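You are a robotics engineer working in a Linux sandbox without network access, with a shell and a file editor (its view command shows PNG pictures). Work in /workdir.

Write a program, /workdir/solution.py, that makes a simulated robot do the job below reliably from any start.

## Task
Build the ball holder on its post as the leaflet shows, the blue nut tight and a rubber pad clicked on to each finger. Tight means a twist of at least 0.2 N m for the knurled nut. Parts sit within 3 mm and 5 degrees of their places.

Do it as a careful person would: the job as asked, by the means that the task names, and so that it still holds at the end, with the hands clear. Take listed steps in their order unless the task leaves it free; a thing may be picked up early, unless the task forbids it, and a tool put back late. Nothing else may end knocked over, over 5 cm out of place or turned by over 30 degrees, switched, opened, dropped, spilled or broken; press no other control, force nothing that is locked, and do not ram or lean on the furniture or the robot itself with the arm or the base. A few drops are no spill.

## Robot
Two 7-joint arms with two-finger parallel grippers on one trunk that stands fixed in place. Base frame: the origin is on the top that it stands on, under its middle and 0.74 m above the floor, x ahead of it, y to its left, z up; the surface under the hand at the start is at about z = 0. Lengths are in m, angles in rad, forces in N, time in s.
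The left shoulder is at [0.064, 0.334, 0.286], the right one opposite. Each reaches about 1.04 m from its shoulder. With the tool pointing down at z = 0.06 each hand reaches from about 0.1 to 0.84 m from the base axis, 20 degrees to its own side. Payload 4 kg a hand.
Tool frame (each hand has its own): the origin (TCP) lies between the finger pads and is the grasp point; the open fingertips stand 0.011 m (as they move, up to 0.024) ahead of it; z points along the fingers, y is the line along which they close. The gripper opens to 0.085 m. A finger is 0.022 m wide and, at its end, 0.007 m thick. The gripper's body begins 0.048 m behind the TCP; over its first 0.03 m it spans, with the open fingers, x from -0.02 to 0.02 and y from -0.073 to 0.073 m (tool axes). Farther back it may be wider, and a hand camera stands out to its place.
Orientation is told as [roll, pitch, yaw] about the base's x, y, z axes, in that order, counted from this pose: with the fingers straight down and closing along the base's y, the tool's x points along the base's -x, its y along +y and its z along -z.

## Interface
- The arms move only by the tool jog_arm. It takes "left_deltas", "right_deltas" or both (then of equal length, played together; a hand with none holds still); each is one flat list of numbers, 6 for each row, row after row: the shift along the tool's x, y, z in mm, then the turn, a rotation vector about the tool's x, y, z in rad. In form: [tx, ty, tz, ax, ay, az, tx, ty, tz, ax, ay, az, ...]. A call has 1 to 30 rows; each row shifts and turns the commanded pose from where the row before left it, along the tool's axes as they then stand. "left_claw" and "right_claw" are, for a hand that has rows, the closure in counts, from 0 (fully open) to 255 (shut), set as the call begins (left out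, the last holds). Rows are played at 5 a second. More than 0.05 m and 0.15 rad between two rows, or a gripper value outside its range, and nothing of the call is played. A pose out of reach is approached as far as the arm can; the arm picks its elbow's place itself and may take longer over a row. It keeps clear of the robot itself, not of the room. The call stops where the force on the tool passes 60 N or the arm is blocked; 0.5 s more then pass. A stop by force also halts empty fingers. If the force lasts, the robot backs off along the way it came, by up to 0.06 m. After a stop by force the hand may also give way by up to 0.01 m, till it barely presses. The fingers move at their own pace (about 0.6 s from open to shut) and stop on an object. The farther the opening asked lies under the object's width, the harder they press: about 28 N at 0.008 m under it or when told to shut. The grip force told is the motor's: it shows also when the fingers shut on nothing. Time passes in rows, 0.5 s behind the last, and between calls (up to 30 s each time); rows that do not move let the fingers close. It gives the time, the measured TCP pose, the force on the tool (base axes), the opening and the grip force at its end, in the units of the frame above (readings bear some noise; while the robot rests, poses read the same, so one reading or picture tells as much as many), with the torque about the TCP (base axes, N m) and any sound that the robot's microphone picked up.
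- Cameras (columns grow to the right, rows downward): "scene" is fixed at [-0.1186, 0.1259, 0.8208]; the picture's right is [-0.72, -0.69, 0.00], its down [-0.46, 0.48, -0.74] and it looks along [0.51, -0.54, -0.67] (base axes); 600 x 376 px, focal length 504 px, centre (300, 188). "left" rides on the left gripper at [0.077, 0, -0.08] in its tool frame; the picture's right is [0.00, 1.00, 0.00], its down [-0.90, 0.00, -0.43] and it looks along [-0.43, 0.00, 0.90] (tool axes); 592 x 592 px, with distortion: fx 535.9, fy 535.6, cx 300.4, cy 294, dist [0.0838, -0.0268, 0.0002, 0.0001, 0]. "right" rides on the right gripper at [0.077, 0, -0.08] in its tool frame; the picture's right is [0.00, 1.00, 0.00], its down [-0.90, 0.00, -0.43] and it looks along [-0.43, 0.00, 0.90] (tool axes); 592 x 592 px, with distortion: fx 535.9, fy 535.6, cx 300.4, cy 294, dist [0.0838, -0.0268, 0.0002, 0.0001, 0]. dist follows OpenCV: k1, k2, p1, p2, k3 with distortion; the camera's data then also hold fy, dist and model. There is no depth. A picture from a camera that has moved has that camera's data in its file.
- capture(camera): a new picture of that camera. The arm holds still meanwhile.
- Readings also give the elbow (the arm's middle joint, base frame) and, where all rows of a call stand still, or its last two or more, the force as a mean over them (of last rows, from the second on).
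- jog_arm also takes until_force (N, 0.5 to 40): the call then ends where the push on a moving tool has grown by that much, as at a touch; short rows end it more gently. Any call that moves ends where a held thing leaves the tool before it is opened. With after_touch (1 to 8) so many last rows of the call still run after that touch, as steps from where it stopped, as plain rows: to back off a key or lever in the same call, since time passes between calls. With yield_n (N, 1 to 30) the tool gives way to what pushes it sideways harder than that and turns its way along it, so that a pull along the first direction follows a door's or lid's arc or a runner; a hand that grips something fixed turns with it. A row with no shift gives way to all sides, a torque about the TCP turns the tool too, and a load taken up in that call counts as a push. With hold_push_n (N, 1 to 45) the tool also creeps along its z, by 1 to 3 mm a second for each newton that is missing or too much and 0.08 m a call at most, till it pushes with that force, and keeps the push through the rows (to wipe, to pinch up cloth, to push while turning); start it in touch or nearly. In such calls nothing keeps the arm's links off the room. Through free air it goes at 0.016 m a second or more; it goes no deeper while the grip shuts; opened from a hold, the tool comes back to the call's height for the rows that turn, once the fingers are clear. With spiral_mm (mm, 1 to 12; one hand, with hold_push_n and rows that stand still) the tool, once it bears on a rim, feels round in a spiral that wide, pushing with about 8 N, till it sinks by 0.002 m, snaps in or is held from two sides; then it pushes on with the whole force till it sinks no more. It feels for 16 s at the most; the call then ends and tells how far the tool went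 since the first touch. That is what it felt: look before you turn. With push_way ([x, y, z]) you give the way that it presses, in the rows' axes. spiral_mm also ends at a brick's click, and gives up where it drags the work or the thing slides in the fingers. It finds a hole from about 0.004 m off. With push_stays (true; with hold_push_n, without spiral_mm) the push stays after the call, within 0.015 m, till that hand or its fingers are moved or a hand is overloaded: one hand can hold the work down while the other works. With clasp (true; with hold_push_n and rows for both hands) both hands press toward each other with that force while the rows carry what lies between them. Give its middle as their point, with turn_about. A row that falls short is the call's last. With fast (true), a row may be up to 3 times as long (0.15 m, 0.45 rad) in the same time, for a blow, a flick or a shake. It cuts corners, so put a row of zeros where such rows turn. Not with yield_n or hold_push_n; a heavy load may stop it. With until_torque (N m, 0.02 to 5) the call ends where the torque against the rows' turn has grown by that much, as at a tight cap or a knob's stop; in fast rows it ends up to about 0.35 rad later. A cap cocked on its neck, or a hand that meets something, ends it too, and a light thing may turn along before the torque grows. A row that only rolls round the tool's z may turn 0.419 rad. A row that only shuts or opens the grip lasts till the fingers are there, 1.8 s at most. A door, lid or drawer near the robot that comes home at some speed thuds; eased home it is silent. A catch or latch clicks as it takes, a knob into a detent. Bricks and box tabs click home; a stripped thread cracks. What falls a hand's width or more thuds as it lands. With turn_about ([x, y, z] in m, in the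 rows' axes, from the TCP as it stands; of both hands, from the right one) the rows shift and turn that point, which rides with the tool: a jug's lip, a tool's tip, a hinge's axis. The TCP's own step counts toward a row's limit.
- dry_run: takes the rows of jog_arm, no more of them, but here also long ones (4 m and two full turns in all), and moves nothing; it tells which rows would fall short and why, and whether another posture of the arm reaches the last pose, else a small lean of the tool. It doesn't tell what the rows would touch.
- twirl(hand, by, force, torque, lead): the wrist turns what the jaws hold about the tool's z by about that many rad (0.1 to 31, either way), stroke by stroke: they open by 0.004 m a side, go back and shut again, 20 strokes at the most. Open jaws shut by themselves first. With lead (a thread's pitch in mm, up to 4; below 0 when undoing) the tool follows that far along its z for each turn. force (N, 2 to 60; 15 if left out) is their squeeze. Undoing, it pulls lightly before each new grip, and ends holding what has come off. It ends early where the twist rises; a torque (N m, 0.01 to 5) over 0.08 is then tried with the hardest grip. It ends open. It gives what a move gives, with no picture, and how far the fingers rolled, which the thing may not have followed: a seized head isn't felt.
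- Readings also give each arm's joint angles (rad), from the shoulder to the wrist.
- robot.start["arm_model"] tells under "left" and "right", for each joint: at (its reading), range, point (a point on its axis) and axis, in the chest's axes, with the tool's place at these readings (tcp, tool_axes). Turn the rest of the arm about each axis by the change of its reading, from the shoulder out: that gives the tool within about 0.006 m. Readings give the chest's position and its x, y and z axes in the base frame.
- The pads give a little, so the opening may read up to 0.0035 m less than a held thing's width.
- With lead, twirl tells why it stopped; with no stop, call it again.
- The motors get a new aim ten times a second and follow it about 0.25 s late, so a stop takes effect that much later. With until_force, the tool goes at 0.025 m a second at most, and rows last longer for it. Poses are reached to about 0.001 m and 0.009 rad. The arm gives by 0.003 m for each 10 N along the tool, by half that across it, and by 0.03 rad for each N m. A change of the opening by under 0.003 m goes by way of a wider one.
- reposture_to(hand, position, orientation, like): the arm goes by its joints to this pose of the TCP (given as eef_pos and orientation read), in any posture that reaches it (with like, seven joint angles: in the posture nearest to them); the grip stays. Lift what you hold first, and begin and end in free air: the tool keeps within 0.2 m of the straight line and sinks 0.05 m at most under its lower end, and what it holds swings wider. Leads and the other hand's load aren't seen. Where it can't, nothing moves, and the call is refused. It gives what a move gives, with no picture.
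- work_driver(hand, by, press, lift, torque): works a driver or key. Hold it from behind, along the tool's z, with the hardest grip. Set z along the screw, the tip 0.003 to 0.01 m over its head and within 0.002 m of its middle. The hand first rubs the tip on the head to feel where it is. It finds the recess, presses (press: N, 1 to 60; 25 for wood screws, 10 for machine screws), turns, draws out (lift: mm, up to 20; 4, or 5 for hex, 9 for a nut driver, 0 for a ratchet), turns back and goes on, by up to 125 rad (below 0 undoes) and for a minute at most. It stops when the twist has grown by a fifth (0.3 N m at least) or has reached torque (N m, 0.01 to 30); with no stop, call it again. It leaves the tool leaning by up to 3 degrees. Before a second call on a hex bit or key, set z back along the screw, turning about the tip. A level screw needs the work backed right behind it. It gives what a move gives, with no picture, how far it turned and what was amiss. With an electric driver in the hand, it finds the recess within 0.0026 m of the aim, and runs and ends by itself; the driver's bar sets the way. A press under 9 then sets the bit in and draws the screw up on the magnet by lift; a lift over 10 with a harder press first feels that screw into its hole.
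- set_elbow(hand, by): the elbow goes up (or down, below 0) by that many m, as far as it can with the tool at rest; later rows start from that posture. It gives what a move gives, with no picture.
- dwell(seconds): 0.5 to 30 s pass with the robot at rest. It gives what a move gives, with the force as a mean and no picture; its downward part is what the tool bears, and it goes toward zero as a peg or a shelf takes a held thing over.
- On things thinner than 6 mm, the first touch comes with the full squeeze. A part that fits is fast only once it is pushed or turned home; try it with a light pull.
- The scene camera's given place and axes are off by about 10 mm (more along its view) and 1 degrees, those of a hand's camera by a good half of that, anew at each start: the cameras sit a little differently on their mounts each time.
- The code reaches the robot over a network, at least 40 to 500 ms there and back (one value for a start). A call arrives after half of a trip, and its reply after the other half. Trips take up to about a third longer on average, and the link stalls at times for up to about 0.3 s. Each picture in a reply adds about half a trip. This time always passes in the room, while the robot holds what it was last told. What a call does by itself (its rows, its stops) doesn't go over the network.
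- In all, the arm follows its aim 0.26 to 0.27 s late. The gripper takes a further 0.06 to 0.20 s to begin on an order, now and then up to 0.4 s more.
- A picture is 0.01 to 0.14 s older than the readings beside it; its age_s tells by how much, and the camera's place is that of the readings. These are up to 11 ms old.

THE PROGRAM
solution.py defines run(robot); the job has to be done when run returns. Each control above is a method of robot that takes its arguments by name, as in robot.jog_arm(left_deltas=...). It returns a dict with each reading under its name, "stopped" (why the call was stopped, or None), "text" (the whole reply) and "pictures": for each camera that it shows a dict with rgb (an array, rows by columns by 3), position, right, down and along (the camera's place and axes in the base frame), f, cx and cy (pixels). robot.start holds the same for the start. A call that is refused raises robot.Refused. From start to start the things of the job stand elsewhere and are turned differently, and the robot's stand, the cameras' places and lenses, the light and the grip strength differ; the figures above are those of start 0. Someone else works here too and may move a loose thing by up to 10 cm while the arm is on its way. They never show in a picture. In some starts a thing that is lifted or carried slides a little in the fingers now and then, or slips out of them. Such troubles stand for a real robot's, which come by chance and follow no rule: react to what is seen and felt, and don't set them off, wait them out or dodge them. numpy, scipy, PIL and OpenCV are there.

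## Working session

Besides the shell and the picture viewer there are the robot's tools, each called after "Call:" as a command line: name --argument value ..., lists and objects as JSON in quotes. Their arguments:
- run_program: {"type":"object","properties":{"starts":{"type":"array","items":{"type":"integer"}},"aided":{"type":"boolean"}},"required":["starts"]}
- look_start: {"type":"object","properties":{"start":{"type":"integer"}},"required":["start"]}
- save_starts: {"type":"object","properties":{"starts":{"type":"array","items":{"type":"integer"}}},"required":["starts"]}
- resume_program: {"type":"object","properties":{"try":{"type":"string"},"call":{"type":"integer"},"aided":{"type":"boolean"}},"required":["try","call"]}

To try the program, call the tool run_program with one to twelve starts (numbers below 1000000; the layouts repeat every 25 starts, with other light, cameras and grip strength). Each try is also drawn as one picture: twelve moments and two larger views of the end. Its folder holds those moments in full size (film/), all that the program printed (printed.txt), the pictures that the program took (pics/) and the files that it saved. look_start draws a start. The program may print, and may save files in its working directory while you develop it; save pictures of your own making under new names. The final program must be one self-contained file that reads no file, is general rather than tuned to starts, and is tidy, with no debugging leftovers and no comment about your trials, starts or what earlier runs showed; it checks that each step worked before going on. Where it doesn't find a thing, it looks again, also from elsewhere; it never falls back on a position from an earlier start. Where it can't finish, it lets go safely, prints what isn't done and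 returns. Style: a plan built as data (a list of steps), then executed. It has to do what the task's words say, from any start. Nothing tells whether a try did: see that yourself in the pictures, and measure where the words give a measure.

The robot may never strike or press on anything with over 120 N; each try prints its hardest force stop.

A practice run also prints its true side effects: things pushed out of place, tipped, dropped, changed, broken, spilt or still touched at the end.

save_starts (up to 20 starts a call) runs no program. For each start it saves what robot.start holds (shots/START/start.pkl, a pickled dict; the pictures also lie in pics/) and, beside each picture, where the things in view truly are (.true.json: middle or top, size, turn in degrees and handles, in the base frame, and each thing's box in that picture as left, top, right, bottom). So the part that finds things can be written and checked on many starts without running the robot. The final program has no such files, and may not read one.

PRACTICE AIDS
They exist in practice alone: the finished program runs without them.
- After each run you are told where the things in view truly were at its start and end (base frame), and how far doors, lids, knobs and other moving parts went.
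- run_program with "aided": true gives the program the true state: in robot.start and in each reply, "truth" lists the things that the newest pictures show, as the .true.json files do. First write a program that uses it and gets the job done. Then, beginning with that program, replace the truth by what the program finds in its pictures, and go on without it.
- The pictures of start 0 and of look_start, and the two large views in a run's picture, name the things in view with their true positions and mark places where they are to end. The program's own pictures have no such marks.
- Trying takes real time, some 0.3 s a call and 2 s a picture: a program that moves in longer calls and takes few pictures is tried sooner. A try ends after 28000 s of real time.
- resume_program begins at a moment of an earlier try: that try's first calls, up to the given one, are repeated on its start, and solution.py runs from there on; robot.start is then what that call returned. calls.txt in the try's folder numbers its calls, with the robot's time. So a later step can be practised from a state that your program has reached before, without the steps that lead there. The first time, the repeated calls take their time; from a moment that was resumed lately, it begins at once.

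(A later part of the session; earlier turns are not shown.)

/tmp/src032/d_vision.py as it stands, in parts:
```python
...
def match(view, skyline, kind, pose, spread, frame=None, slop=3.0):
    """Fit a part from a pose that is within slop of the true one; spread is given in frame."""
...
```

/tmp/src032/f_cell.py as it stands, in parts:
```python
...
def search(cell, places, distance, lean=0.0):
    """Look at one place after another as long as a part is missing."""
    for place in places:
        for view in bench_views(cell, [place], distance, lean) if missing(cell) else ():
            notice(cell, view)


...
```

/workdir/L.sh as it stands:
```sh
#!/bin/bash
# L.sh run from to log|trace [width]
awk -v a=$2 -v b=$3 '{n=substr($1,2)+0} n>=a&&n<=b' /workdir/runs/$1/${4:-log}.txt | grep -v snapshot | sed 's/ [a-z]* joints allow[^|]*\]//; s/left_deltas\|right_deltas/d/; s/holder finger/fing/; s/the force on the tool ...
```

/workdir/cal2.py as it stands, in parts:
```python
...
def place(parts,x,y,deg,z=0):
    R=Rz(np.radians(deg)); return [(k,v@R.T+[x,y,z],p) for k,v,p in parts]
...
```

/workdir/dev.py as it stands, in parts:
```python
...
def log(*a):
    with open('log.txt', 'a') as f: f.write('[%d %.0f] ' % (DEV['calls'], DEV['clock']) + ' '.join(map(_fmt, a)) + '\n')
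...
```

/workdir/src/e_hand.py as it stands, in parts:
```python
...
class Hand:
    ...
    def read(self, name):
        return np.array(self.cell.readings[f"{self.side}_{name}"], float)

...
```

```bash
cd /workdir && grep -c "seat -\|seat [0-9]" runs/03[23]_start*/log.txt | tr '\n' ' ' | sed 's/runs.//g; s/.log.txt//g'; echo; grep -B2 "again" runs/02[058]_start*/log.txt runs/03[0-3]_start*/log.txt | sed 's/runs.//; s/.log.txt//' | cut -c1-110; ./L.sh 033_start105 608 619 trace 260;  ./L.sh 033_start105 676 682 log 260; ./L.sh 033_start105 676 682 trace 200; ./L.sh 033_start105 424 428 trace 300
```

```text
032_start100:12 032_start101:13 032_start102:14 032_start103:12 032_start104:13 032_start105:11 032_start109:13 032_start110:15 032_start115:14 032_start121:16 033_start100:18 033_start101:9 033_start103:11 033_start105:14 033_start121:15 033_start130:16 033_start131:15 033_start39:13 
020_start0-[172 327] skew -0.24 hub E[ -0.1  -0.1   0.  -59.6   0. ]
020_start0-[175 334] touch -1.84
020_start0:[176 339] spiral [-0.41 -1.39  1.31 -0.59  0.77  0.51] False and): it sank and bears again, or is h
--
020_start0-[291 584] skew -1.00 hub E[ -0.1  -0.1   0.  -60.6   0. ]
020_start0-[294 591] touch -1.49
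020_start0:[295 600] spiral [-0.02 -0.53  1.88  0.9   1.19 -0.55] False and): it sank and bears again, or is h
--
020_start0-[507 1200] peg 0.74 0.56 [-0.08 -0.18 -1.72 -0.26 -0.13 -0.51] E[-0.1 -0.2 -0.3 -0.2  1.5]
020_start0-[510 1207] touch -2.96
020_start0:[511 1210] spiral [-2.32 -1.8  -2.41 -0.3  -0.05 -0.26] True and): it sank and bears again, or is h
--
020_start1-[161 303] skew -0.11 hub E[ -0.1  -0.3   0.  119.3  -1. ]
020_start1-[164 310] touch -2.25
020_start1:[165 322] spiral [ 1.4  -0.09 -0.07 -0.47  2.77  2.63] False nd): it sank and bears again, or is he
--
020_start1-[186 362] skew 0.23 hub E[ -0.1  -0.3   0.  120.3  -2. ]
020_start1-[189 369] touch -0.94
020_start1:[190 375] spiral [ 0.82 -2.56 -0.24 -1.09  1.39  0.9 ] False and): it sank and bears again, or is h
--
020_start1-[210 407] skew -0.11 hub E[ -0.1  -0.3   0.  120.3   0. ]
020_start1-[212 413] touch -2.66
020_start1:[213 435] spiral [ 2.05  0.16 -2.   -0.67  1.37  1.64] False and): it sank and bears again, or is h
--
020_start2-[214 396] skew 0.06 hub E[ -0.   -0.3   0.  120.2   0. ]
020_start2-[216 402] touch -0.26
020_start2:[217 410] spiral [ 2.74 -1.98  4.15 -0.61  0.94 -0.87] False and): it sank and bears again, or is h
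--
020_start2-[323 647] skew -0.21 hub E[ -0.   -0.3   0.  118.2   0. ]
020_start2-[325 653] touch -0.92
020_start2:[326 671] spiral [ 3.08 -3.89 -0.77 -1.22  0.97  1.84] False and): it sank and bears again, or is h
--
020_start2-[449 1028] skew 0.25 hub E[ -0.   -0.3   0.  120.2   0. ]
020_start2-[452 1034] touch -0.98
020_start2:[453 1039] spiral [ 1.39  0.06  1.06  0.78  0.26 -0.4 ] False and): it sank and bears again, or is 
--
020_start21-[205 410] skew -0.06 hub E[   0.1   -0.2    0.  -178.9   -1. ]
020_start21-[208 418] touch -1.34
020_start21:[209 422] spiral [ 0.05 -0.24  1.09 -0.23  0.69 -0.19] False and): it sank and bears again, or is 
--
020_start21-[380 841] skew -0.07 hub E[   0.1   -0.2    0.  -179.9    0. ]
020_start21-[383 848] touch -1.50
020_start21:[384 852] spiral [-0.2  -1.1   1.23 -0.37  1.31 -0.56] False and): it sank and bears again, or is 
--
020_start21-[410 912] skew -1.00 hub E[   0.1   -0.2    0.  -179.9    0. ]
020_start21-[413 918] touch -1.42
020_start21:[414 927] spiral [-0.41  0.    1.78 -0.09 -0.84 -1.  ] False and): it sank and bears again, or is 
--
020_start3-[226 503] skew -0.02 hub E[ 0.1 -0.1  0.   1.   0. ]
020_start3-[228 509] touch -2.76
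020_start3:[229 524] spiral [ 2.18 -2.86 -3.09 -0.22  0.59  3.47] False nd): it sank and bears again, or is he
--
020_start5-[302 565] hold holder finger (0.16, 0.68, 0.77) 0.44 [-0.04  0.04 -2.74  0.34  9.73 -4.39] E[ 3.8 -
020_start5-[305 571] touch -0.60
020_start5:[306 584] spiral [ 1.03  4.18  6.02 -0.7   1.75 -0.44] False and): it sank and bears again, or is h
--
020_start5-[354 682] skew -0.20 hub E[  0.   -0.2   0.  119.9   0. ]
020_start5-[357 688] touch -1.91
020_start5:[358 704] spiral [ 3.63 -2.24 -1.55 -0.95  2.33  1.6 ] False and): it sank and bears again, or is h
--
025_start10-[221 392] skew 0.07 hub E[   0.2    0.     0.  -178.9    0. ]
025_start10-[224 399] touch -2.15
025_start10:[225 403] spiral [ 0.93 -0.52  0.76 -0.57  1.39 -0.09] False and): it sank and bears again, or is 
--
025_start10-[353 676] skew -0.07 hub E[   0.2    0.     0.  -179.9    0. ]
025_start10-[356 683] touch -2.17
025_start10:[357 688] spiral [-0.57 -0.46  0.83 -0.35  1.17  0.67] False and): it sank and bears again, or is 
--
025_start10-[599 1295] peg 0.70 0.99 [-0.25  0.54 -1.05  0.49  0.59 -0.21] E[ 0.6  0.1 -0.9 -0.1  1.1]
025_start10-[602 1302] touch -2.06
025_start10:[603 1304] spiral [ 0.54 -2.44 -1.01  0.52  0.2  -0.05] True and): it sank and bears again, or is 
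--
025_start10-[642 1374] peg 0.55 0.72 [-0.19  0.02 -1.06  0.4   1.    0.02] E[ 0.3  0.  -1.1  0.3  0.7]
025_start10-[645 1381] touch -2.90
025_start10:[646 1383] spiral [-0.36 -0.43 -0.25  0.11  0.26  0.01] True and): it sank and bears again, or is 
--
025_start11-[184 369] skew -0.01 hub E[  0.2   0.    0.  -58.9  -1. ]
025_start11-[186 375] touch -1.75
025_start11:[187 389] spiral [ 3.32  0.72 -1.12 -0.4   1.38  3.13] False and): it sank and bears again, or is 
--
025_start11-[205 420] skew 0.33 hub E[  0.2   0.    0.  -59.9   0. ]
025_start11-[207 425] touch -1.31
025_start11:[208 430] spiral [ 1.46  0.96  1.1  -0.52  1.38  0.13] False and): it sank and bears again, or is 
--
025_start11-[301 662] skew -1.00 hub E[  0.2   0.    0.  -59.9   0. ]
025_start11-[304 670] touch -2.53
025_start11:[305 678] spiral [-0.09  0.45  0.43 -0.35 -0.37 -1.27] False nd): it sank and bears again, or is h
--
025_start11-[342 769] skew -0.21 hub E[  0.2   0.    0.  -56.9   0. ]
025_start11-[345 776] touch -1.18
025_start11:[346 793] spiral [ 2.86 -4.42 -0.99 -0.93  0.4   2.34] False nd): it sank and bears again, or is h
--
025_start11-[385 899] skew 0.27 hub E[  0.2   0.    0.  -59.9   0. ]
025_start11-[387 905] touch -1.73
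025_start11:[388 923] spiral [ 1.94  1.27 -2.75 -1.61  0.88  1.81] False nd): it sank and bears again, or is h
--
025_start11-[444 1017] hold knurled nut (0.92, 0.92) 0.77 [-0. -0.  0. -0.  0.  0.] E[ 0.4 -0.5 -0.4  0.  -0.9
025_start11-[447 1025] touch -2.40
025_start11:[448 1031] spiral [ 0.1   0.1   0.    0.2   0.52 -0.06] False and): it sank and bears again, or is
--
025_start12-[517 1225] peg 0.80 0.98 [ 0.46 -0.39 -2.35 -0.07  1.04 -0.14] E[ 0.   0.2 -0.6  0.1  0.6]
025_start12-[519 1231] touch -2.19
025_start12:[520 1234] spiral [-1.01  2.05 -1.83 -0.49 -1.02 -0.39] True and): it sank and bears again, or is 
--
025_start6-[301 533] skew -0.26 hub E[   0.2   -0.1    0.  -121.     0. ]
025_start6-[303 538] touch -2.36
025_start6:[304 543] spiral [ 0.59  1.31  0.33  0.01  1.01 -0.26] False and): it sank and bears again, or is h
--
025_start6-[326 582] skew 0.21 hub E[   0.2   -0.1    0.  -121.     0. ]
025_start6-[328 588] touch -2.67
025_start6:[329 601] spiral [ 2.55 -1.36 -2.39 -0.79  0.59  3.28] False nd): it sank and bears again, or is he
--
025_start7-[414 841] skew 0.20 hub E[ 0.1 -0.2  0.  -0.9  0. ]
025_start7-[417 848] touch -2.26
025_start7:[418 852] spiral [ 1.06 -0.51 -0.55 -0.7  -0.01  0.45] False nd): it sank and bears again, or is he
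--
025_start7-[652 1443] peg 0.67 0.88 [ 0.06  0.46 -1.91  0.36  1.06  0.04] E[ 0.1  0.1 -1.4  0.5  1.1]
025_start7-[655 1449] touch -2.91
025_start7:[656 1452] spiral [-0.22 -0.1  -0.96  0.11  0.03  0.01] True nd): it sank and bears again, or is he
--
025_start8-[122 204] skew 0.05 hub E[  -0.1   -0.1    0.  -120.1    0. ]
025_start8-[124 209] touch -1.48
025_start8:[125 216] spiral [ 0.22  3.68 -0.49  0.02  0.06 -1.09] False and): it sank and bears again, or is h
--
025_start8-[144 246] skew 0.07 hub E[  -0.1   -0.1    0.  -121.1    0. ]
025_start8-[146 251] touch -1.87
025_start8:[147 264] spiral [ 2.46 -0.55  0.4  -1.13  3.56  1.82] False and): it sank and bears again, or is h
--
025_start8-[361 667] skew -0.06 hub E[  -0.1   -0.1    0.  -121.1    0. ]
025_start8-[364 673] touch -1.97
025_start8:[365 678] spiral [-0.02 -0.72  1.36 -0.58  0.29  0.95] False and): it sank and bears again, or is h
--
025_start8-[440 784] hold knurled nut (0.86, 0.86) 0.76 [ 0. -0.  0.  0. -0.  0.] E[-0.1 -0.3  0.1  0.  -1.8]
025_start8-[442 789] touch -2.80
025_start8:[443 795] spiral [-0.09  0.17 -0.59  0.38  0.31  0.57] False and): it sank and bears again, or is h
--
025_start9-[178 327] skew -0.09 hub E[ -0.2  -0.2   0.  120.    0. ]
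025_start9-[181 334] touch -0.62
025_start9:[182 340] spiral [ 0.31  1.6   0.18 -0.58  0.99  0.08] False and): it sank and bears again, or is h
--
025_start9-[228 449] skew -0.33 hub E[ -0.2  -0.2   0.  120.    0. ]
025_start9-[231 457] touch -1.86
025_start9:[232 462] spiral [-0.25 -0.13  3.13 -0.23  1.04 -0.86] False and): it sank and bears again, or is h
--
025_start9-[274 555] skew 0.11 hub E[ -0.2  -0.2   0.  121.   -1. ]
025_start9-[276 560] touch 0.61
025_start9:[277 565] spiral [ 2.19 -0.62  2.38 -0.43  1.62  0.6 ] False and): it sank and bears again, or is h
--
025_start9-[580 1270] peg 0.59 0.85 [-0.04  0.27 -2.2   0.44  0.67  0.19] E[-0.2  0.3 -0.5  0.7  1.3]
025_start9-[583 1276] touch -2.69
025_start9:[584 1279] spiral [-1.52 -1.1  -1.44  0.16  0.04 -0.11] True and): it sank and bears again, or is h
--
028_start14-[165 306] skew -0.10 hub E[ -0.1  -0.3   0.  120.1  -1. ]
028_start14-[167 312] touch -0.89
028_start14:[168 319] spiral [-0.07  3.16  0.47 -1.04  1.37 -0.87] False and): it sank and bears again, or is 
--
028_start14-[190 356] skew 0.00 hub E[ -0.1  -0.3   0.  117.1   0. ]
028_start14-[193 362] touch -0.66
028_start14:[194 366] spiral [ 0.78 -0.8   1.69 -1.08  0.78  0.72] False and): it sank and bears again, or is 
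--
028_start14-[216 401] skew -0.04 hub E[ -0.1  -0.3   0.  120.1   0. ]
028_start14-[218 407] touch -2.02
028_start14:[219 412] spiral [-0.54 -0.34  0.63  0.06  0.66  0.28] False and): it sank and bears again, or is 
--
028_start14-[259 486] skew 1.00 hub E[ -0.1  -0.3   0.  119.1   0. ]
028_start14-[262 492] touch -1.98
028_start14:[263 507] spiral [ 0.74 -0.07  0.62 -0.23  1.11  0.39] False and): it sank and bears again, or is 
--
028_start14-[366 720] skew -0.18 hub E[ -0.1  -0.3   0.  120.1   0. ]
028_start14-[369 727] touch -2.52
028_start14:[370 732] spiral [-0.02 -0.11  0.43  0.02  1.28  0.29] False and): it sank and bears again, or is 
--
028_start14-[503 1104] peg 0.57 0.82 [-0.27  0.08 -1.68  0.4   0.45  0.47] E[ 0.5 -0.3 -0.8  0.7  0.9]
028_start14-[506 1111] touch -2.30
028_start14:[507 1114] spiral [-0.53 -1.56 -1.05  0.55  0.19  0.22] True and): it sank and bears again, or is 
--
028_start15-[179 323] skew 0.00 hub E[ -0.   -0.1   0.  178.2   0. ]
028_start15-[182 328] touch -0.80
028_start15:[183 333] spiral [ 0.46  1.12  0.15 -0.49  0.38 -0.61] False and): it sank and bears again, or is 
--
028_start15-[201 362] skew -0.07 hub E[ -0.   -0.1   0.  179.2   0. ]
028_start15-[204 369] touch -2.47
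028_start15:[205 387] spiral [ 1.52  4.19 -1.6  -0.25  1.83 -0.74] False and): it sank and bears again, or is 
--
028_start16-[216 444] skew 0.21 hub E[  0.1  -0.2   0.  117.    0. ]
028_start16-[219 451] touch -0.18
028_start16:[220 457] spiral [ 1.67 -1.93 -2.38 -0.48 -0.1   0.49] False nd): it sank and bears again, or is h
--
028_start16-[262 534] skew -0.08 hub E[  0.1  -0.2   0.  120.   -2. ]
028_start16-[265 542] touch -2.29
028_start16:[266 561] spiral [ 0.92  2.14 -2.07 -1.24  1.85  1.21] False and): it sank and bears again, or is 
--
028_start17-[184 394] skew 0.24 hub E[  0.2  -0.4   0.  -61.7   0. ]
028_start17-[187 401] touch -1.34
028_start17:[188 405] spiral [ 0.   -0.71  0.56 -0.84  0.55 -0.13] False nd): it sank and bears again, or is h
--
028_start17-[233 487] skew -0.01 hub E[  0.2  -0.4   0.  -59.7   0. ]
028_start17-[235 493] touch -0.82
028_start17:[236 509] spiral [ 3.47 -2.23  5.18 -0.78  1.5   2.15] False and): it sank and bears again, or is 
--
028_start17-[277 620] skew -0.23 hub E[  0.2  -0.4   0.  -58.7   0. ]
028_start17-[279 625] touch -0.59
028_start17:[280 638] spiral [ 2.87 -3.1  -0.11 -0.42  1.34  1.39] False and): it sank and bears again, or is 
--
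028_start17-[477 1041] skew 0.06 hub E[  0.2  -0.4   0.  -59.7   0. ]
028_start17-[479 1047] touch -1.41
028_start17:[480 1061] spiral [ 3.17 -1.44 -0.67 -0.64  1.59  2.88] False nd): it sank and bears again, or is 
--
028_start18-[210 428] skew -0.13 hub E[  0.   -0.1   0.  -60.1   0. ]
028_start18-[212 434] touch -2.16
028_start18:[213 439] spiral [-0.16 -1.    0.8   0.36  1.16  0.3 ] False nd): it sank and bears again, or is h
--
028_start18-[240 490] skew -0.02 hub E[  0.   -0.1   0.  -58.1   0. ]
028_start18-[243 496] touch -0.48
028_start18:[244 502] spiral [-0.2   0.14  0.57 -0.8   0.43  0.44] False and): it sank and bears again, or is 
--
028_start19-[220 420] skew 0.07 hub E[  0.2  -0.2   0.  179.4  -1. ]
028_start19-[223 427] touch 0.26
028_start19:[224 432] spiral [ 0.97  0.56  1.86 -0.76  1.35 -0.  ] False and): it sank and bears again, or is 
--
028_start19-[304 591] skew 0.19 hub E[  0.2  -0.2   0.  178.4   0. ]
028_start19-[307 599] touch -2.06
028_start19:[308 616] spiral [ 2.56  2.41 -2.8   0.52  0.31 -2.6 ] False and): it sank and bears again, or is 
--
028_start20-[200 369] skew 0.02 hub E[ 0.1 -0.3  0.  60.3  0. ]
028_start20-[203 375] touch 0.07
028_start20:[204 382] spiral [ 0.66  1.15  0.46 -0.81  0.45  0.95] False and): it sank and bears again, or is 
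--
028_start20-[252 473] skew -0.07 hub E[ 0.1 -0.3  0.  60.3  0. ]
028_start20-[255 480] touch -1.68
028_start20:[256 499] spiral [ 1.18  1.66  0.11 -1.15  4.05  0.28] False and): it sank and bears again, or is 
--
028_start20-[336 697] skew 0.23 hub E[ 0.1 -0.3  0.  60.3  0. ]
028_start20-[339 703] touch -1.76
028_start20:[340 708] spiral [ 1.   -0.49  0.56 -1.02  0.29  0.42] False nd): it sank and bears again, or is h
--
028_start22-[190 381] skew -0.01 hub E[   0.1   -0.3    0.  -180.     0. ]
028_start22-[193 388] touch -1.33
028_start22:[194 392] spiral [ 0.15  0.29  1.33 -0.68  0.92  0.38] False and): it sank and bears again, or is 
--
028_start22-[214 427] skew 0.08 hub E[   0.1   -0.3    0.  -180.    -1. ]
028_start22-[217 432] touch 1.23
028_start22:[218 439] spiral [ 1.53  0.93  2.04 -0.43  0.76  0.22] False and): it sank and bears again, or is 
--
028_start23-[200 381] skew 0.21 hub E[ 0.2 -0.3  0.  60.3  0. ]
028_start23-[203 387] touch -0.01
028_start23:[204 392] spiral [ 0.04 -0.82  0.54 -0.26  1.56 -0.62] False and): it sank and bears again, or is 
--
028_start23-[309 672] skew -1.00 hub E[ 0.2 -0.3  0.  59.3 -2. ]
028_start23-[312 678] touch -2.37
028_start23:[313 690] spiral [-0.48  0.45  0.27  0.36 -0.89 -0.11] False nd): it sank and bears again, or is h
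--
028_start23-[426 943] skew 1.00 hub E[ 0.2 -0.3  0.  60.3 -1. ]
028_start23-[429 950] touch -2.82
028_start23:[430 959] spiral [-0.44  0.22  0.13 -0.24 -0.49 -1.7 ] False nd): it sank and bears again, or is h
--
028_start23-[450 992] skew -0.20 hub E[ 0.2 -0.3  0.  62.3  0. ]
028_start23-[453 998] touch -1.33
028_start23:[454 1015] spiral [ 2.84 -1.86 -1.29 -1.31  0.76  1.24] False nd): it sank and bears again, or is 
--
028_start23-[641 1510] peg 0.81 0.61 [-0.23  0.08 -0.39 -0.49 -0.28 -0.49] E[ 0.  -0.1 -0.2 -0.3  0.4]
028_start23-[644 1516] touch -1.28
028_start23:[645 1519] spiral [-0.42  1.42 -0.43  0.28 -0.51 -0.29] True and): it sank and bears again, or is 
< truncated lines 265-452 >
....99 -0.64 10.68 -0.55  2.34  2.08] False and): it sank and bears again, or is
--
032_start101-[262 530] skew 0.22 hub E[  0.2  -0.2   0.  123.3   0. ]
032_start101-[265 538] touch -1.92
032_start101:[266 543] spiral [ 0.35  0.26  0.6  -0.2   1.05 -0.46] False and): it sank and bears again, or is
--
032_start101-[332 689] skew 0.21 hub E[  0.2  -0.2   0.  118.3   0. ]
032_start101-[334 694] touch 0.06
032_start101:[335 699] spiral [ 0.43  1.38  0.47 -0.22  0.43 -0.33] False and): it sank and bears again, or is
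--
032_start102-[306 690] skew -0.07 hub E[  0.1  -0.3   0.  121.5   0. ]
032_start102-[309 697] touch -0.36
032_start102:[310 703] spiral [-0.29 -1.36  0.68 -0.69  2.33  0.83] False and): it sank and bears again, or is
--
032_start102-[599 1477] peg 0.72 1.00 [ 0.07  0.58 -1.51  0.65 -1.27 -0.24] E[ 0.2 -0.8 -1.3 -0.6  1.4]
032_start102-[602 1484] touch -2.16
032_start102:[603 1488] spiral [-1.32 -1.3  -0.32 -0.02 -0.54  0.3 ] True nd): it sank and bears again, or is 
--
032_start103-[195 331] skew -0.01 hub E[ 0.1 -0.2  0.   0.4  0. ]
032_start103-[198 337] touch -1.48
032_start103:[199 352] spiral [ 2.84 -2.51 -0.45 -0.85  1.77  2.03] False nd): it sank and bears again, or is 
--
032_start103-[422 870] skew -0.24 hub E[ 0.1 -0.2  0.  -0.6  0. ]
032_start103-[425 876] touch -0.75
032_start103:[426 879] spiral [ 1.38 -1.66  1.34 -0.78  0.5   0.43] False and): it sank and bears again, or is
--
032_start103-[552 1248] peg 0.81 0.47 [-0.14  0.08 -0.83 -0.13 -1.84 -0.37] E[ 0.2 -0.4 -0.3 -0.5  1.9]
032_start103-[555 1255] touch -2.84
032_start103:[556 1257] spiral [-0.1  -1.85 -1.98  0.29 -0.11  0.17] True and): it sank and bears again, or is
--
032_start104-[225 505] skew -0.01 hub E[ 0.1 -0.2  0.   1.   0. ]
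032_start104-[227 510] touch -0.69
032_start104:[228 515] spiral [ 0.09 -1.24  0.13 -0.36  0.5   0.17] False nd): it sank and bears again, or is 
--
032_start104-[263 594] skew -0.23 hub E[ 0.1 -0.2  0.   1.   0. ]
032_start104-[266 601] touch -1.46
032_start104:[267 618] spiral [ 1.82  0.68 -1.37 -1.16  2.19  0.49] False and): it sank and bears again, or is
--
032_start104-[605 1510] peg 0.64 0.69 [-0.27  0.25 -0.08  0.41 -0.71  0.13] E[ 0.5  0.4 -1.2  0.4  0.8]
032_start104-[608 1517] touch -2.11
032_start104:[609 1520] spiral [-0.76 -0.    0.14 -0.   -0.    0.29] True and): it sank and bears again, or is
--
032_start105-[221 456] skew -0.19 hub E[  0.1  -0.2   0.  120.1  -1. ]
032_start105-[223 462] touch -1.20
032_start105:[224 475] spiral [ 2.87 -2.23 -1.59 -0.81  0.85  1.92] False and): it sank and bears again, or is
--
032_start105-[248 530] skew 0.24 hub E[  0.1  -0.2   0.  120.1   0. ]
032_start105-[251 536] touch -1.00
032_start105:[252 541] spiral [ 0.47 -1.23  0.02 -0.96  0.75  0.09] False nd): it sank and bears again, or is 
--
032_start105-[273 581] skew -0.08 hub E[  0.1  -0.2   0.  120.1  -1. ]
032_start105-[276 588] touch -2.08
032_start105:[277 593] spiral [-0.14 -0.53  0.42 -0.45  0.68  0.03] False nd): it sank and bears again, or is 
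--
032_start105-[319 701] skew -0.08 hub E[  0.1  -0.2   0.  121.1  -1. ]
032_start105-[322 708] touch -2.37
032_start105:[323 729] spiral [ 1.62 -3.53 -0.68 -1.13  2.7   1.07] False and): it sank and bears again, or is
--
032_start105-[345 770] skew 1.00 hub E[  0.1  -0.2   0.  119.1  -1. ]
032_start105-[348 777] touch -2.47
032_start105:[349 780] spiral [ 0.18 -0.26  0.35  0.17  0.02 -0.18] False and): it sank and bears again, or is
--
032_start109-[225 424] skew -0.26 hub E[-0.1 -0.2  0.  60.5  0. ]
032_start109-[228 430] touch -2.54
032_start109:[229 451] spiral [ 3.37 -6.62 -3.62  0.26  0.45  3.85] False and): it sank and bears again, or is
--
032_start110-[172 331] skew 0.07 hub E[  -0.1   -0.3    0.  -179.9    0. ]
032_start110-[175 339] touch -0.96
032_start110:[176 344] spiral [ 0.74  0.46  1.61 -0.62  1.12  0.26] False and): it sank and bears again, or is
--
032_start110-[220 432] skew 0.11 hub E[  -0.1   -0.3    0.  -179.9    0. ]
032_start110-[222 437] touch 1.91
032_start110:[223 450] spiral [-0.09 -5.84  3.08 -0.69  2.3   1.6 ] False and): it sank and bears again, or is
--
032_start110-[460 956] hold knurled nut (0.86, 0.87) 0.78 [-0. -0.  0.  0.  0. -0.] E[ 0.2  0.6 -0.1  0.  -0.8
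032_start110-[463 964] touch -3.00
032_start110:[464 970] spiral [-0.31  0.49  0.    0.07  0.9   0.06] False and): it sank and bears again, or is
--
032_start115-[226 419] skew -0.19 hub E[  0.1  -0.2   0.  178.5  -1. ]
032_start115-[228 423] touch 0.08
032_start115:[229 430] spiral [ 1.   -0.46  1.28 -0.22  0.59  1.83] False and): it sank and bears again, or is
--
032_start115-[579 1313] peg 0.73 0.77 [-0.08 -0.33 -0.62 -0.33 -1.15 -0.25] E[-0.2  0.  -1.5 -0.9  1.2]
032_start115-[581 1318] touch -2.43
032_start115:[582 1321] spiral [ 0.59 -0.81 -0.18 -0.2   0.35  0.36] True and): it sank and bears again, or is
--
032_start121-[329 614] skew -0.08 hub E[   0.1   -0.2    0.  -179.8    0. ]
032_start121-[331 619] touch -2.03
032_start121:[332 623] spiral [ 0.43 -1.63 -0.07 -0.31 -0.25  0.08] False and): it sank and bears again, or is
--
033_start100-[199 348] skew 0.06 hub E[  0.1  -0.2   0.  -60.2  -1. ]
033_start100-[202 354] touch -0.86
033_start100:[203 359] spiral [ 1.32  0.72  2.1  -0.4   1.71 -0.29] False and): it sank and bears again, or is
--
033_start100-[420 796] hold clamp disc (0.54, 0.64) 0.79 [ 0.  0.  0.  0.  0. -0.] E[ 0.3  0.   4.6  0.  -0.9]
033_start100-[423 802] touch 0.70
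033_start100:[424 809] spiral [ 0.73  0.6   4.4  -0.08  0.56 -0.47] False and): it sank and bears again, or is
--
033_start100-[432 821] touch -6.20
033_start100-[433 826] seat 4.60 False
033_start100:[434 832] spiral [ 0.71  0.47  4.4  -0.04  0.6  -0.24] False and): it sank and bears again, or is
--
033_start100-[441 843] touch -6.30
033_start100-[442 847] seat 4.00 False
033_start100:[443 856] spiral [ 0.4   0.39  3.2  -1.29  0.33 -0.23] False and): it sank and bears again, or is
--
033_start101-[192 412] skew 0.09 hub E[  0.2  -0.1   0.  119.1  -1. ]
033_start101-[195 419] touch -1.53
033_start101:[196 424] spiral [ 1.41 -2.56  8.97  0.02  1.02  0.52] False and): it sank and bears again, or is
--
033_start101-[203 434] hold holder finger (0.60, 0.71, 0.68) 0.84 [ 0.92  0.08 -0.54 -0.01 -2.01  0.29] E[-0.6
033_start101-[206 441] touch -2.94
033_start101:[207 445] spiral [ 1.28 -1.78  8.58 -0.42  2.57  1.32] False and): it sank and bears again, or is
--
033_start101-[214 454] hold holder finger (0.50, 0.69, 0.77) 0.83 [ 0.43  0.01 -0.08  0.02 -1.39  0.81] E[ 0. 
033_start101-[216 459] touch -2.88
033_start101:[217 471] spiral [ 2.31 -1.43  4.73 -0.15  4.82  2.99] False and): it sank and bears again, or is
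--
033_start101-[529 1311] peg 0.64 0.58 [-0.18 -0.17 -0.4  -0.4  -0.69 -0.37] E[ 0.4  0.2 -0.5 -0.4  0.8]
033_start101-[532 1318] touch -2.67
033_start101:[533 1321] spiral [-1.83  1.37 -2.02 -0.53 -0.45 -0.22] True and): it sank and bears again, or is
--
033_start101-[568 1390] peg 0.71 0.55 [-0.15  0.34 -1.13  0.28 -1.24  0.08] E[-0.2 -0.7 -0.9  0.2  1.3]
033_start101-[571 1396] touch -1.61
033_start101:[572 1400] spiral [-2.45  1.7  -1.06 -0.27 -0.24  0.05] True and): it sank and bears again, or is
--
033_start103-[181 323] skew -0.19 hub E[ 0.2 -0.3  0.  59.8  0. ]
033_start103-[184 329] touch -1.21
033_start103:[185 333] spiral [ 1.08 -0.08  1.49 -0.61  0.83  0.53] False nd): it sank and bears again, or is 
--
033_start103-[234 422] skew -0.26 hub E[ 0.2 -0.3  0.  59.8 -2. ]
033_start103-[237 427] touch 1.28
033_start103:[238 432] spiral [-1.58  0.66  2.85 -0.81  2.39  0.05] False and): it sank and bears again, or is
--
033_start103-[338 695] skew -1.00 hub E[ 0.2 -0.3  0.  60.8  0. ]
033_start103-[341 701] touch -2.29
033_start103:[342 708] spiral [-0.22  0.39  0.56 -0.23  0.54  0.6 ] False and): it sank and bears again, or is
--
033_start103-[383 812] skew 0.23 hub E[ 0.2 -0.3  0.  59.8  0. ]
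033_start103-[386 818] touch -0.99
033_start103:[387 822] spiral [ 0.35  0.35  0.3  -0.48  1.13  0.48] False nd): it sank and bears again, or is 
--
033_start105-[369 829] skew -0.22 hub E[  0.2  -0.2   0.  120.    0. ]
033_start105-[372 836] touch -0.48
033_start105:[373 841] spiral [ 2.63 -2.03  0.51 -0.54  0.31  0.81] False and): it sank and bears again, or is
--
033_start105-[523 1286] peg 0.75 0.52 [-0.16  0.14 -0.33 -0.03 -1.43  0.54] E[-0.3 -0.3 -1.  -0.2  1.4]
033_start105-[526 1292] touch -0.61
033_start105:[527 1298] spiral [ 0.19 -0.97 -1.07  0.51 -0.4  -0.04] True and): it sank and bears again, or is
--
033_start105-[615 1455] touch -3.77
033_start105-[616 1459] seat -0.82 False
033_start105:[617 1462] again -9.82 False
033_start105:[618 1465] again -15.42 False
--
033_start105-[647 1515] touch -3.89
033_start105-[648 1518] seat -2.14 False
033_start105:[649 1522] again -9.84 False
033_start105:[650 1525] again -19.44 False
--
033_start121-[235 447] skew -0.07 hub E[ -0.    0.    0.  178.9   0. ]
033_start121-[237 453] touch -2.37
033_start121:[238 457] spiral [ 0.66 -0.65 -0.6  -0.42  0.37  0.29] False and): it sank and bears again, or is
--
033_start121-[444 904] skew 0.06 hub E[  -0.     0.     0.  -179.1    0. ]
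033_start121-[447 910] touch -1.94
033_start121:[448 927] spiral [ 2.17  2.91 -1.43 -0.87  2.07 -2.72] False and): it sank and bears again, or is
--
033_start131-[601 1420] peg 0.39 0.51 [-0.01 -0.1   0.27  0.05  0.47  0.86] E[ 1.3 -0.9 -1.5  0.3  0.5]
033_start131-[603 1425] touch -1.35
033_start131:[604 1428] spiral [-0.23  0.22  0.8   0.19  0.48  0.07] True nd): it sank and bears again, or is 
--
033_start39-[166 296] skew -0.11 hub E[ -0.   -0.1   0.  120.7  -1. ]
033_start39-[169 303] touch -0.76
033_start39:[170 316] spiral [ 2.82  0.66 -2.06 -0.86  1.68  2.47] False and): it sank and bears again, or is 
--
033_start39-[192 352] skew -0.01 hub E[ -0.   -0.1   0.  119.7   0. ]
033_start39-[195 358] touch 0.23
033_start39:[196 365] spiral [-1.15 -0.85 16.37 -1.82  4.37  0.74] False and): it sank and bears again, or is 
--
033_start39-[202 374] touch -4.74
033_start39-[203 376] seat 13.60 False
033_start39:[204 384] spiral [ 3.56 -3.08  4.48 -0.13  0.08  0.59] False and): it sank and bears again, or is 
--
033_start39-[213 399] touch -5.02
033_start39-[214 401] seat 14.22 False
033_start39:[215 411] spiral [ 3.39 -0.57  6.42 -1.25  1.9   0.62] False and): it sank and bears again, or is 
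--
033_start39-[222 421] hold holder finger (0.29, 0.54, 0.85) 0.43 [ 1.28  1.13 -1.14 -9.09  2.39 -0.34] E[ 1.1 
033_start39-[225 426] touch 0.50
033_start39:[226 434] spiral [ 0.65 -3.75  1.33 -1.09  1.48  1.29] False and): it sank and bears again, or is 
--
033_start39-[317 653] skew -0.10 hub E[ -0.   -0.1   0.  122.7   0. ]
033_start39-[319 658] touch -0.20
033_start39:[320 665] spiral [ 0.54 -2.28  0.21 -1.15  2.    0.49] False and): it sank and bears again, or is 
--
033_start39-[658 1474] peg 0.82 1.00 [-0.49 -0.21  1.01  0.01 -1.54  1.26] E[ 0.3 -0.4  0.4  0.1  1.5]
033_start39-[661 1481] touch -2.57
033_start39:[662 1484] spiral [-0.79 -0.35 -1.81 -0.03  0.11  0.07] True and): it sank and bears again, or is 
[608 1441.2] capture {'camera': 'right'}
[609 1444.4] reposture_to {'position': [0.242, 0.166, 0.176], 'orientation': [0.016, 0.025, 3.067]} -> [242.3 165.6 175.8] w20.8 F[0.3, 0.0, 0.4] M[-0.03, -0.02, 0.01] dq0.00 
[610 1446.9] reposture_to {'position': [0.242, -0.017, 0.166], 'orientation': [0.002, 0.002, 2.882]} -> [242.3 -17.9 166.5] w20.8 F[0.4, -0.5, -1.0] M[-0.04, 0.01, 0.01] dq0.01 
[611 1447.8] jog_arm {'d': [0.0, 0.0, 0.0, 0.0, 0.0, 0.0, 1]} -> [242.1 -17.1 166.4] w20.8 F[0.07, 0.35, -0.17] M[0.0, 0.02, 0.02]
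[612 1447.8] capture {'camera': 'right'}
[613 1450.2] jog_arm {'d': [2.76, -0.27, 19.54, -0.0, -0.0, 0.0, 2], 'until_force': 5.0} -> [243.9 -18.3 146.1] w20.8 F[-0.2, 1.1, 0.8] M[0.01, 0.03, -0.01]
[614 1451.4] jog_arm {'d': [0.48, -0.58, -0.46, -0.0, -0.0, 0.0, 2], 'until_force': 5.0} -> [245.8 -17.9 146.6] w20.8 F[-0.6, 0.0, -1.5] M[0.03, -0.01, -0.03]
[615 1455.3] jog_arm {'d': [0.01, -0.06, 8.0, -0.0, 0.0, 0.0, 14], 'until_force': 2.5} -> [245.9 -17.7 140.1] w20.8 F[0.1, -0.2, 0.9] M[0.02, 0.03, -0.06] | stopped in row 14 (right hand): FORCE
[616 1458.6] jog_arm {'d': [0.0, -0.09, 12.28, 0.0, -0.0, 0.0, 13], 'until_force': 15} -> [245.2 -17.5 134. ] w20.8 F[-0.1, -1.3, 8.7] M[-0.02, 0.06, -0.02]
[617 1462.0] jog_arm {'d': [0.0, -0.06, 12.0, -0.0, 0.0, 0.0, 13], 'until_force': 22} -> [244.2 -16.9 125. ] w20.5 F[-4.9, -5.8, 19.7] M[-0.05, 0.0, 0.04]
[618 1465.3] jog_arm {'d': [0.0, -0.08, 12.0, 0.0, -0.0, -0.0, 13], 'until_force': 30} -> [244.2 -16.8 119.4] w20.5 F[-7.7, -7.9, 36.3] M[-0.01, -0.13, 0.0]
[619 1467.7] jog_arm {'d': [0.12, 0.0, -30.0, -0.0, 0.0, 0.0, 8], 'until_force': 20} -> [245.1 -18.1 136. ] w20.5 F[-0.7, 0.4, -0.8] M[0.02, -0.02, 0.03]
[677 1573] hold rubber pad (0.81, 0.88) 0.69 [ 0. 0. 0. -0. 0. -0.] E[-0.1 -0.5 -2. 0. -2.8]
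[677 1573] peg 0.81 1.00 [ 0.63 -0.07 0.58 0.14 2.54 -0.9 ] E[-0.3 -0.5 0.7 0.8 -0.4]
[680 1580] touch -5.25
[681 1583] seat -4.40 True
[681 1583] straighten -3.17
[682 1585] straightened -2.53 [0.2 0.2 1.6] True
[676 1572.6] jog_arm {'d': [0.0, 0.0, 0.0, 0.0, 0.0, 0.0, 1]} -> [244.9 -15.8 169.5] w21.2 F[-0.11, 0.23, -0.08] M[-0.04, 0.01, 0.01]
[677 1572.6] capture {'camera': 'right'}
[678 1575.2] jog_arm {'d': [0.13, 2.85, 25.15, 0.0, 0.0, 0.0, 3], 'until_force': 5.0} -> [242. -14.9 145.6] w21.2 F[-0.2, -0.5, 0.4] M[0.02, 0.02, -0.02]
[679 1576.4] jog_arm {'d': [0.61, -0.06, 0.75, 0.0, -0.0, 0.0, 2], 'until_force': 5.0} -> [242.6 -15.9 144.4] w21.2 F[-0.7, 0.5, 0.3] M[0.0, 0.0, -0.02]
[680 1579.9] jog_arm {'d': [-0.02, 0.09, 8.0, 0.0, 0.0, -0.0, 14], 'until_force': 2.5} -> [242.2 -16.8 136.1] w21.2 F[-0.4, 0.3, 1.0] M[-0.01, -0.01, 0.0] | stopped in row 14 (right hand): FORCE
[681 1583.0] jog_arm {'d': [-0.03, 0.12, 10.8, 0.0, 0.0, -0.0, 11], 'until_force': 15} -> [242. -17.3 127.9] w20.7 F[-2.4, -1.3, 8.7] M[0.02, -0.05, -0.04] | heard: snap
[682 1585.2] jog_arm {'d': [3.24, -1.64, 0.02, 0.0, -0.0, -0.04, 9], 'until_force': 5.0} -> [242.8 -17.9 128.7] w20.7 F[0.2, 0.2, 1.6] M[-0.02, -0.1, 0.01] | stopped in row 7 (right hand): FORCE
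[424 929.5] jog_arm {'d': [0.56, 0.27, -0.06, -0.0, -0.0, -0.0, 2], 'until_force': 5.0} -> [315.1 20.1 116.9] w44.3 F[0.3, -0.4, 0.1] M[0.01, 0.01, 0.02]
[425 933.0] jog_arm {'d': [0.03, 0.06, 8.0, -0.0, 0.0, 0.0, 14], 'until_force': 2.5} -> [315.7 18.8 111. ] w44.3 F[-1.3, 1.3, -0.2] M[0.03, 0.02, 0.02] | stopped in row 14 (right hand): FORCE
[426 938.8] jog_arm {'d': [0.1, 0.18, 26.0, -0.0, 0.0, 0.0, 26], 'until_force': 12} -> [315.8 19.7 92.2] w44.3 F[-1.1, 0.1, 0.5] M[-0.04, 0.01, 0.03] | stopped in row 25 (right hand): FORCE
[427 941.4] jog_arm {'d': [0.0, 0.0, 0.0, 0.0, 0.0, -0.05, 9], 'turn_about': [0.0, 0.0, 0.024], 'hold_push_n': 6} -> [315.6 20.1 92.1] w44.3 F[-0.8, -0.8, 4.9] M[-0.02, 0.05, -0.01]
[428 943.6] jog_arm {'d': [0.0, 0.0, 0.0, 0.0, 0.0, 0.0, 1], 'right_claw': 83} -> [315.6 20.1 92.1] w57.6 F[0.01, -0.11, 0.26] M[0.03, 0.01, -0.03]
```

```bash
cd /workdir
python - <<'E'
import glob,re,collections,numpy as np
rows=collections.defaultdict(list)
for d in sorted(glob.glob('runs/03[023]_start*')):
    L=open(d+'/log.txt').read().split('\n'); T={}
    for l in open(d+'/trace.txt'):
        m=re.match(r'\[(\d+) ',l)
        if m: T[int(m[1])]=l
    kind=None
    for i,l in enumerate(L):
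        m=re.search(r'\] hold (holder finger|holder hub|clamp disc|knurled nut|rubber pad)',l)
        if m: kind=m[1]
        m=re.match(r'\[(\d+) \d+\] touch (\S+)',l)
        if m:
            nxt=L[i+1].split('] ',1)[1].split()[0]; nn=L[i+2].split('] ',1)[1].split()[0]
            st=re.search(r'stopped in row (\d+)',T[int(m[1])])
            rows[kind,nxt,nn=='spiral', bool(st)].append(float(m[2]))
for k in sorted(rows,key=str): print(k,len(rows[k]),np.percentile(rows[k],[0,10,50,90,100]).round(1))
E
```

```text
('clamp disc', 'seat', False, False) 18 [-6.3 -5.8 -5.2 -4.5 -3.9]
('clamp disc', 'seat', False, True) 6 [-4.8 -4.4 -3.6 -3.2 -3.1]
('clamp disc', 'seat', True, False) 2 [-6.3 -6.3 -6.2 -6.2 -6.2]
('clamp disc', 'spiral', False, True) 3 [-2.8 -2.7 -2.3  0.1  0.7]
('holder finger', 'seat', False, False) 88 [-6.7 -5.7 -5.2 -4.3 -3.7]
('holder finger', 'seat', False, True) 27 [-6.2 -5.2 -4.1 -3.1 -3. ]
('holder finger', 'seat', True, False) 4 [-5.9 -5.6 -5.  -4.8 -4.7]
('holder finger', 'seat', True, True) 1 [-3.8 -3.8 -3.8 -3.8 -3.8]
('holder finger', 'spiral', False, True) 80 [-2.9 -2.6 -1.6  0.   1.9]
('knurled nut', 'seat', False, False) 12 [-6.2 -6.1 -5.3 -4.6 -4.5]
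('knurled nut', 'seat', False, True) 10 [-7.1 -6.6 -4.6 -3.3 -3.1]
('knurled nut', 'seat', True, True) 2 [-3.4 -3.4 -3.4 -3.3 -3.3]
('knurled nut', 'spiral', False, True) 1 [-3. -3. -3. -3. -3.]
('rubber pad', 'seat', False, False) 133 [-7.4 -5.9 -5.1 -4.5 -4.1]
('rubber pad', 'seat', False, True) 28 [-5.2 -4.9 -3.8 -3.2 -3. ]
('rubber pad', 'spiral', False, False) 1 [-2.8 -2.8 -2.8 -2.8 -2.8]
('rubber pad', 'spiral', False, True) 13 [-2.9 -2.8 -2.4 -1.4 -0.6]
```

```bash
cd /workdir && sed -n 1,165p src/c_parts.py
```

```text
# ---------------------------------------------------------------- the parts

# A piece is a convex body, the rim of a face or the rim of a hole. Its cue is the
# mix of red, green and blue that rises outward across its edge.
BODY, FACE, HOLE = range(3)
Piece = namedtuple("Piece", "points cue role", defaults=(BODY,))
# A solid is a box or an upright drum in its own frame, to be kept clear of.
Solid = namedtuple("Solid", "pose half radius")
# Tones are the ranges of green, blue and brightness, counted from the mat's.
Kind = namedtuple("Kind", "name pieces solids tones height rests")

DARK, BRIGHT, GREY = (0.33, 0.33, 0.33), (-0.7, 0.3, -0.6), (-1.5, 3, -1.5)
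ORANGE, BLUE = (-1, 0, 1), (0, 1, -1)


def slab(x0, x1, y0, y1, z0, z1, frame=np.eye(4)):
    middle = shift((x0 + x1) / 2, (y0 + y1) / 2, (z0 + z1) / 2)
    return Solid(frame @ middle, np.array([x1 - x0, y1 - y0, z1 - z0]) / 2, 0)


def drum(radius, z0, z1, frame=np.eye(4)):
    return Solid(frame @ shift(0, 0, (z0 + z1) / 2), np.array([0, 0, (z1 - z0) / 2]), radius)


def hole(points):
    return Piece(points, DARK, HOLE)


def tumbles(points, *tilts):
    """The rest poses of a round part: upright, on its head, and at these tilts toward twelve sides."""
    yaw, tilt = np.c_[[0, 0], [0, PI], grid(angles(12), tilts)]
    poses = rz(yaw) @ ry(tilt) @ shift(0, 0, -points[:, 2].max() / 2)
    return raised(poses, -carry(poses, points)[..., 2].min(-1))


COLLAR_TOP, HEX_TOP, STUD_TOP = 34.0, 58.0, 90.0
POST = Kind(
    "post",
    [Piece(np.vstack([block(-49.5, 49.5, -49.5, 49.5, 0, 8), block(-50, 50, -50, 50, 0.5, 7.5)]), GREY),
     Piece(lathe((16, 8), (16, COLLAR_TOP)), None), Piece(lathe((8, COLLAR_TOP), (8, HEX_TOP)), None),
     Piece(lathe((4.2, HEX_TOP), (4.2, STUD_TOP)), None)],
    [slab(-50, 50, -50, 50, 0, 8.3), drum(16, 0, COLLAR_TOP), drum(7.5, 0, HEX_TOP), drum(4, 0, STUD_TOP)]
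    + [drum(4.5, 0, 12, shift(*screw)) for screw in rect(-42, 42, -42, 42, 0)],
    [(-0.5, -0.07), (0.02, 0.6), (-1.8, 0.3)], 8, rz(np.arange(-2, 3) * 0.15))

HUB_HEIGHT = 26.0
SOCKETS = rz(angles(6)) @ shift(20.5, 0, HUB_HEIGHT)
HUB = Kind(
    "hub",
    [Piece(lathe((28, 0), (29, 1), (29, 25), (28, HUB_HEIGHT)), GREY), hole(ring(7.75, HUB_HEIGHT, 6, PI / 6))]
    + [hole(carry(socket, rect(-4.88, 4.88, -5.38, 5.38, 0))) for socket in SOCKETS],
    [drum(29, 0, HUB_HEIGHT)],
    [(-0.4, -0.06), (-0.3, 0.25), (-0.7, 0.35)], 20, rz(angles(24)[:4]))

STAND_HEIGHT = 22.0
STAND_HOLES = shift(-20, np.array([-46, 0, 46]), STAND_HEIGHT)
STAND = Kind(
    "finger stand",
    [Piece(block(-35, 35, -68, 68, 0, STAND_HEIGHT), GREY)]
    + [hole(carry(place, rect(-5.2, 5.2, -5.8, 5.8, 0))) for place in STAND_HOLES],
    [slab(-35, 35, -68, 68, 0, STAND_HEIGHT)],
    [(-0.4, -0.06), (-0.45, 0.15), (0.1, 2)], 18, rz(angles(36)))

# A holder finger's origin is where its tenon meets its heel, with x toward its knob.
TENON_LENGTH, HEEL_HEIGHT = 19.1, 6.85
PEG, PEG_LENGTH = shift(60, 0, 45.1), 9.05
SPINDLE = shift(12, 0, 4.6) @ ry(56.6 * DEG)
SPINDLE_PROFILE = list(zip((3.3, 4.8, 5.45, 6.5, 7.95, 9.15, 9.95, 10.37, 10.2, 9.68, 8.55, 7.55, 7),
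                           (0, 6, 12, 18, 23, 28, 32, 36, 40, 44, 48, 52, 56)))
BELLY, TENON = SPINDLE @ shift(0, 0, 37), shift(0, 0, -9)
BELLY_RADIUS, BELLY_WIDTH = 10.6, 20.6
# Until the disc clamps it, a finger leans outward in its socket.
SAG = shift(0.2, 0, 0.4) @ ry(1.8 * DEG)
FINGER = Kind(
    "holder finger",
    [Piece(points, DARK) for points in (
        np.vstack([block(-4.68, 4.68, -5.2, 5.2, 1.9 - TENON_LENGTH, HEEL_HEIGHT),
                   rect(-3.05, 3.05, -3.5, 3.5, -TENON_LENGTH)]),
        block(0, 14.7, -4.8, 4.8, 0, HEEL_HEIGHT),
        carry(PEG, lathe((4.95, -17.75), (8.36, -12.7), (8.36, -0.5), (7.85, 0))),
        carry(PEG, lathe((3.9, 0), (3.9, PEG_LENGTH - 1.5), (2.8, PEG_LENGTH))),
        carry(SPINDLE, lathe(*SPINDLE_PROFILE[:3])), carry(SPINDLE, lathe(*SPINDLE_PROFILE[2:4])),
        carry(SPINDLE, lathe(*SPINDLE_PROFILE[3:])))],
    [slab(-4.6, 4.6, -5.1, 5.1, -TENON_LENGTH, HEEL_HEIGHT), slab(0, 14.7, -4.8, 4.8, 0, HEEL_HEIGHT),
     drum(5.5, 4, 16, SPINDLE), drum(10, 20, 52, SPINDLE), drum(8.3, -16, 0, PEG), drum(3.9, 0, PEG_LENGTH, PEG)],
    [(-0.5, -0.04), (-0.4, 0.2), (-4, -0.6)], 10,
    (rz(angles(24))[:, None] @ shift(0, 0, 10) @ ry(PI / 2) @ rz(angles(6) + PI / 2) @ shift(0, 0, -26)
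     @ inv(SPINDLE)).reshape(-1, 4, 4))

# Cross-sections of a finger: frames with z along its tenon, spindle, knob and peg, and the radii there.
FINGER_SECTIONS = np.vstack([shift(0, 0, [-17, -12, -7, -2, 4]), SPINDLE @ shift(0, 0, np.arange(8, 50, 8)),
                             PEG @ shift(0, 0, [-8, -2, 3, 7])])
FINGER_RADII = np.array([5.5] * 5 + [5, 6.1, 8.2, 10, 10.2, 8.5] + [8.3, 8.3, 3.9, 3.9])

DISC_HEIGHT, DISC_SEAT = 8.0, 67.7
DISC = Kind(
    "clamp disc",
    [Piece(lathe((23, 0), (23, DISC_HEIGHT)), None), Piece(ring(23, DISC_HEIGHT), BRIGHT, FACE),
     hole(ring(5.2, DISC_HEIGHT))],
    [drum(23, 0, DISC_HEIGHT)],
    [(-0.4, -0.05), (-0.35, 0.2), (-0.4, 1)], 7, rz(np.zeros(1)))

NUT_HEIGHT, NUT_SEAT = 15.0, DISC_SEAT + DISC_HEIGHT
NUT_HEAD, NUT_BOSS = lathe((13.6, 6), (13.6, NUT_HEIGHT)), lathe((7, 0), (7, 6))
NUT = Kind(
    "knurled nut",
    [Piece(NUT_HEAD, BLUE), Piece(NUT_BOSS, BLUE), hole(ring(4.35, NUT_HEIGHT)), hole(ring(4.35, 0))],
    [drum(13.5, 0, NUT_HEIGHT)],
    [(-0.9, -0.1), (0.35, 3), (-1.6, 1)], 12, tumbles(np.vstack([NUT_HEAD, NUT_BOSS]), PI / 2, 42.3 * DEG))

PAD_HEIGHT = 17.4
PAD_CAP = lathe((9.7, 0), (10.4, 1), (10.4, 11), (10, 13), (8.95, 15), (6.3, 16.5), (3, PAD_HEIGHT))
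PAD = Kind(
    "rubber pad",
    [Piece(PAD_CAP, ORANGE), hole(ring(4.9, 0))],
    [drum(10.5, 0, PAD_HEIGHT)],
    [(-0.35, 0.3), (-4, -0.6), (-1.6, 1)], 10, tumbles(PAD_CAP, PI / 2))

# The leaflet leans back from its foot, which lies along its y axis.
LEAFLET_FACE = ry(27 * DEG)
LEAFLET = Kind(
    "leaflet", [Piece(carry(LEAFLET_FACE, block(0, 3, -210, 210, 0, 298)), GREY)],
    [slab(0, 160, -218, 218, 0, 308, ry(25 * DEG))], STAND.tones, 0, None)

# The workplace around the post: back wall, side wall, bins and the next station.
SURROUNDINGS = [slab(450, 600, -900, 1400, 0, 1200), slab(-500, 600, -800, -585, 0, 1200),
                slab(207, 450, 250, 700, 0, 130), slab(-300, 450, 450, 1000, 0, 90), slab(270, 450, 600, 1100, 0, 280)]
ANY_LEAFLET = [slab(215, 450, -330, 290, 0, 275), slab(150, 215, -330, 290, 0, 130)]
BENCH_TOP = slab(-2000, 2000, -2000, 2000, -100, 0)
CAMERA_POLE = [drum(55, 0, 66), slab(-60, 76, -31, 31, 80, 111), drum(27, 0, 1000)]
ARM_COLUMN = [drum(50, 0, 200), drum(68, 200, 350)]


class Thing:
    """A part, where it was last seen, and whether it has been built in."""

    def __init__(self, kind, pose, is_fitted=False, seen_from=np.inf):
        self.kind, self.pose, self.is_fitted, self.seen_from = kind, pose, is_fitted, seen_from
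        self.times_moved = 0

    @property
    def is_astray(self):
        """Whether it lies on the holder, where it has been found from several views and one view tells less."""
        return self.seen_from == 0

    @property
    def middle(self):
        return at(self.pose @ (BELLY if self.kind is FINGER else shift(0, 0, self.kind.height / 2)))

    @property
    def solids(self):
        return placed(self.kind.solids, self.pose)


def shown_pieces(kind, toward_eye):
    """The numbers of the pieces that show from a side: the bodies, and the rims on the end that faces it."""
    return [number for number, piece in enumerate(kind.pieces)
            if piece.role == BODY or toward_eye[2] * (1 if piece.points[0, 2] else -1) > 0.2 * norm(toward_eye)]


def points_of(kind):
    return np.vstack([piece.points for piece in kind.pieces])
```

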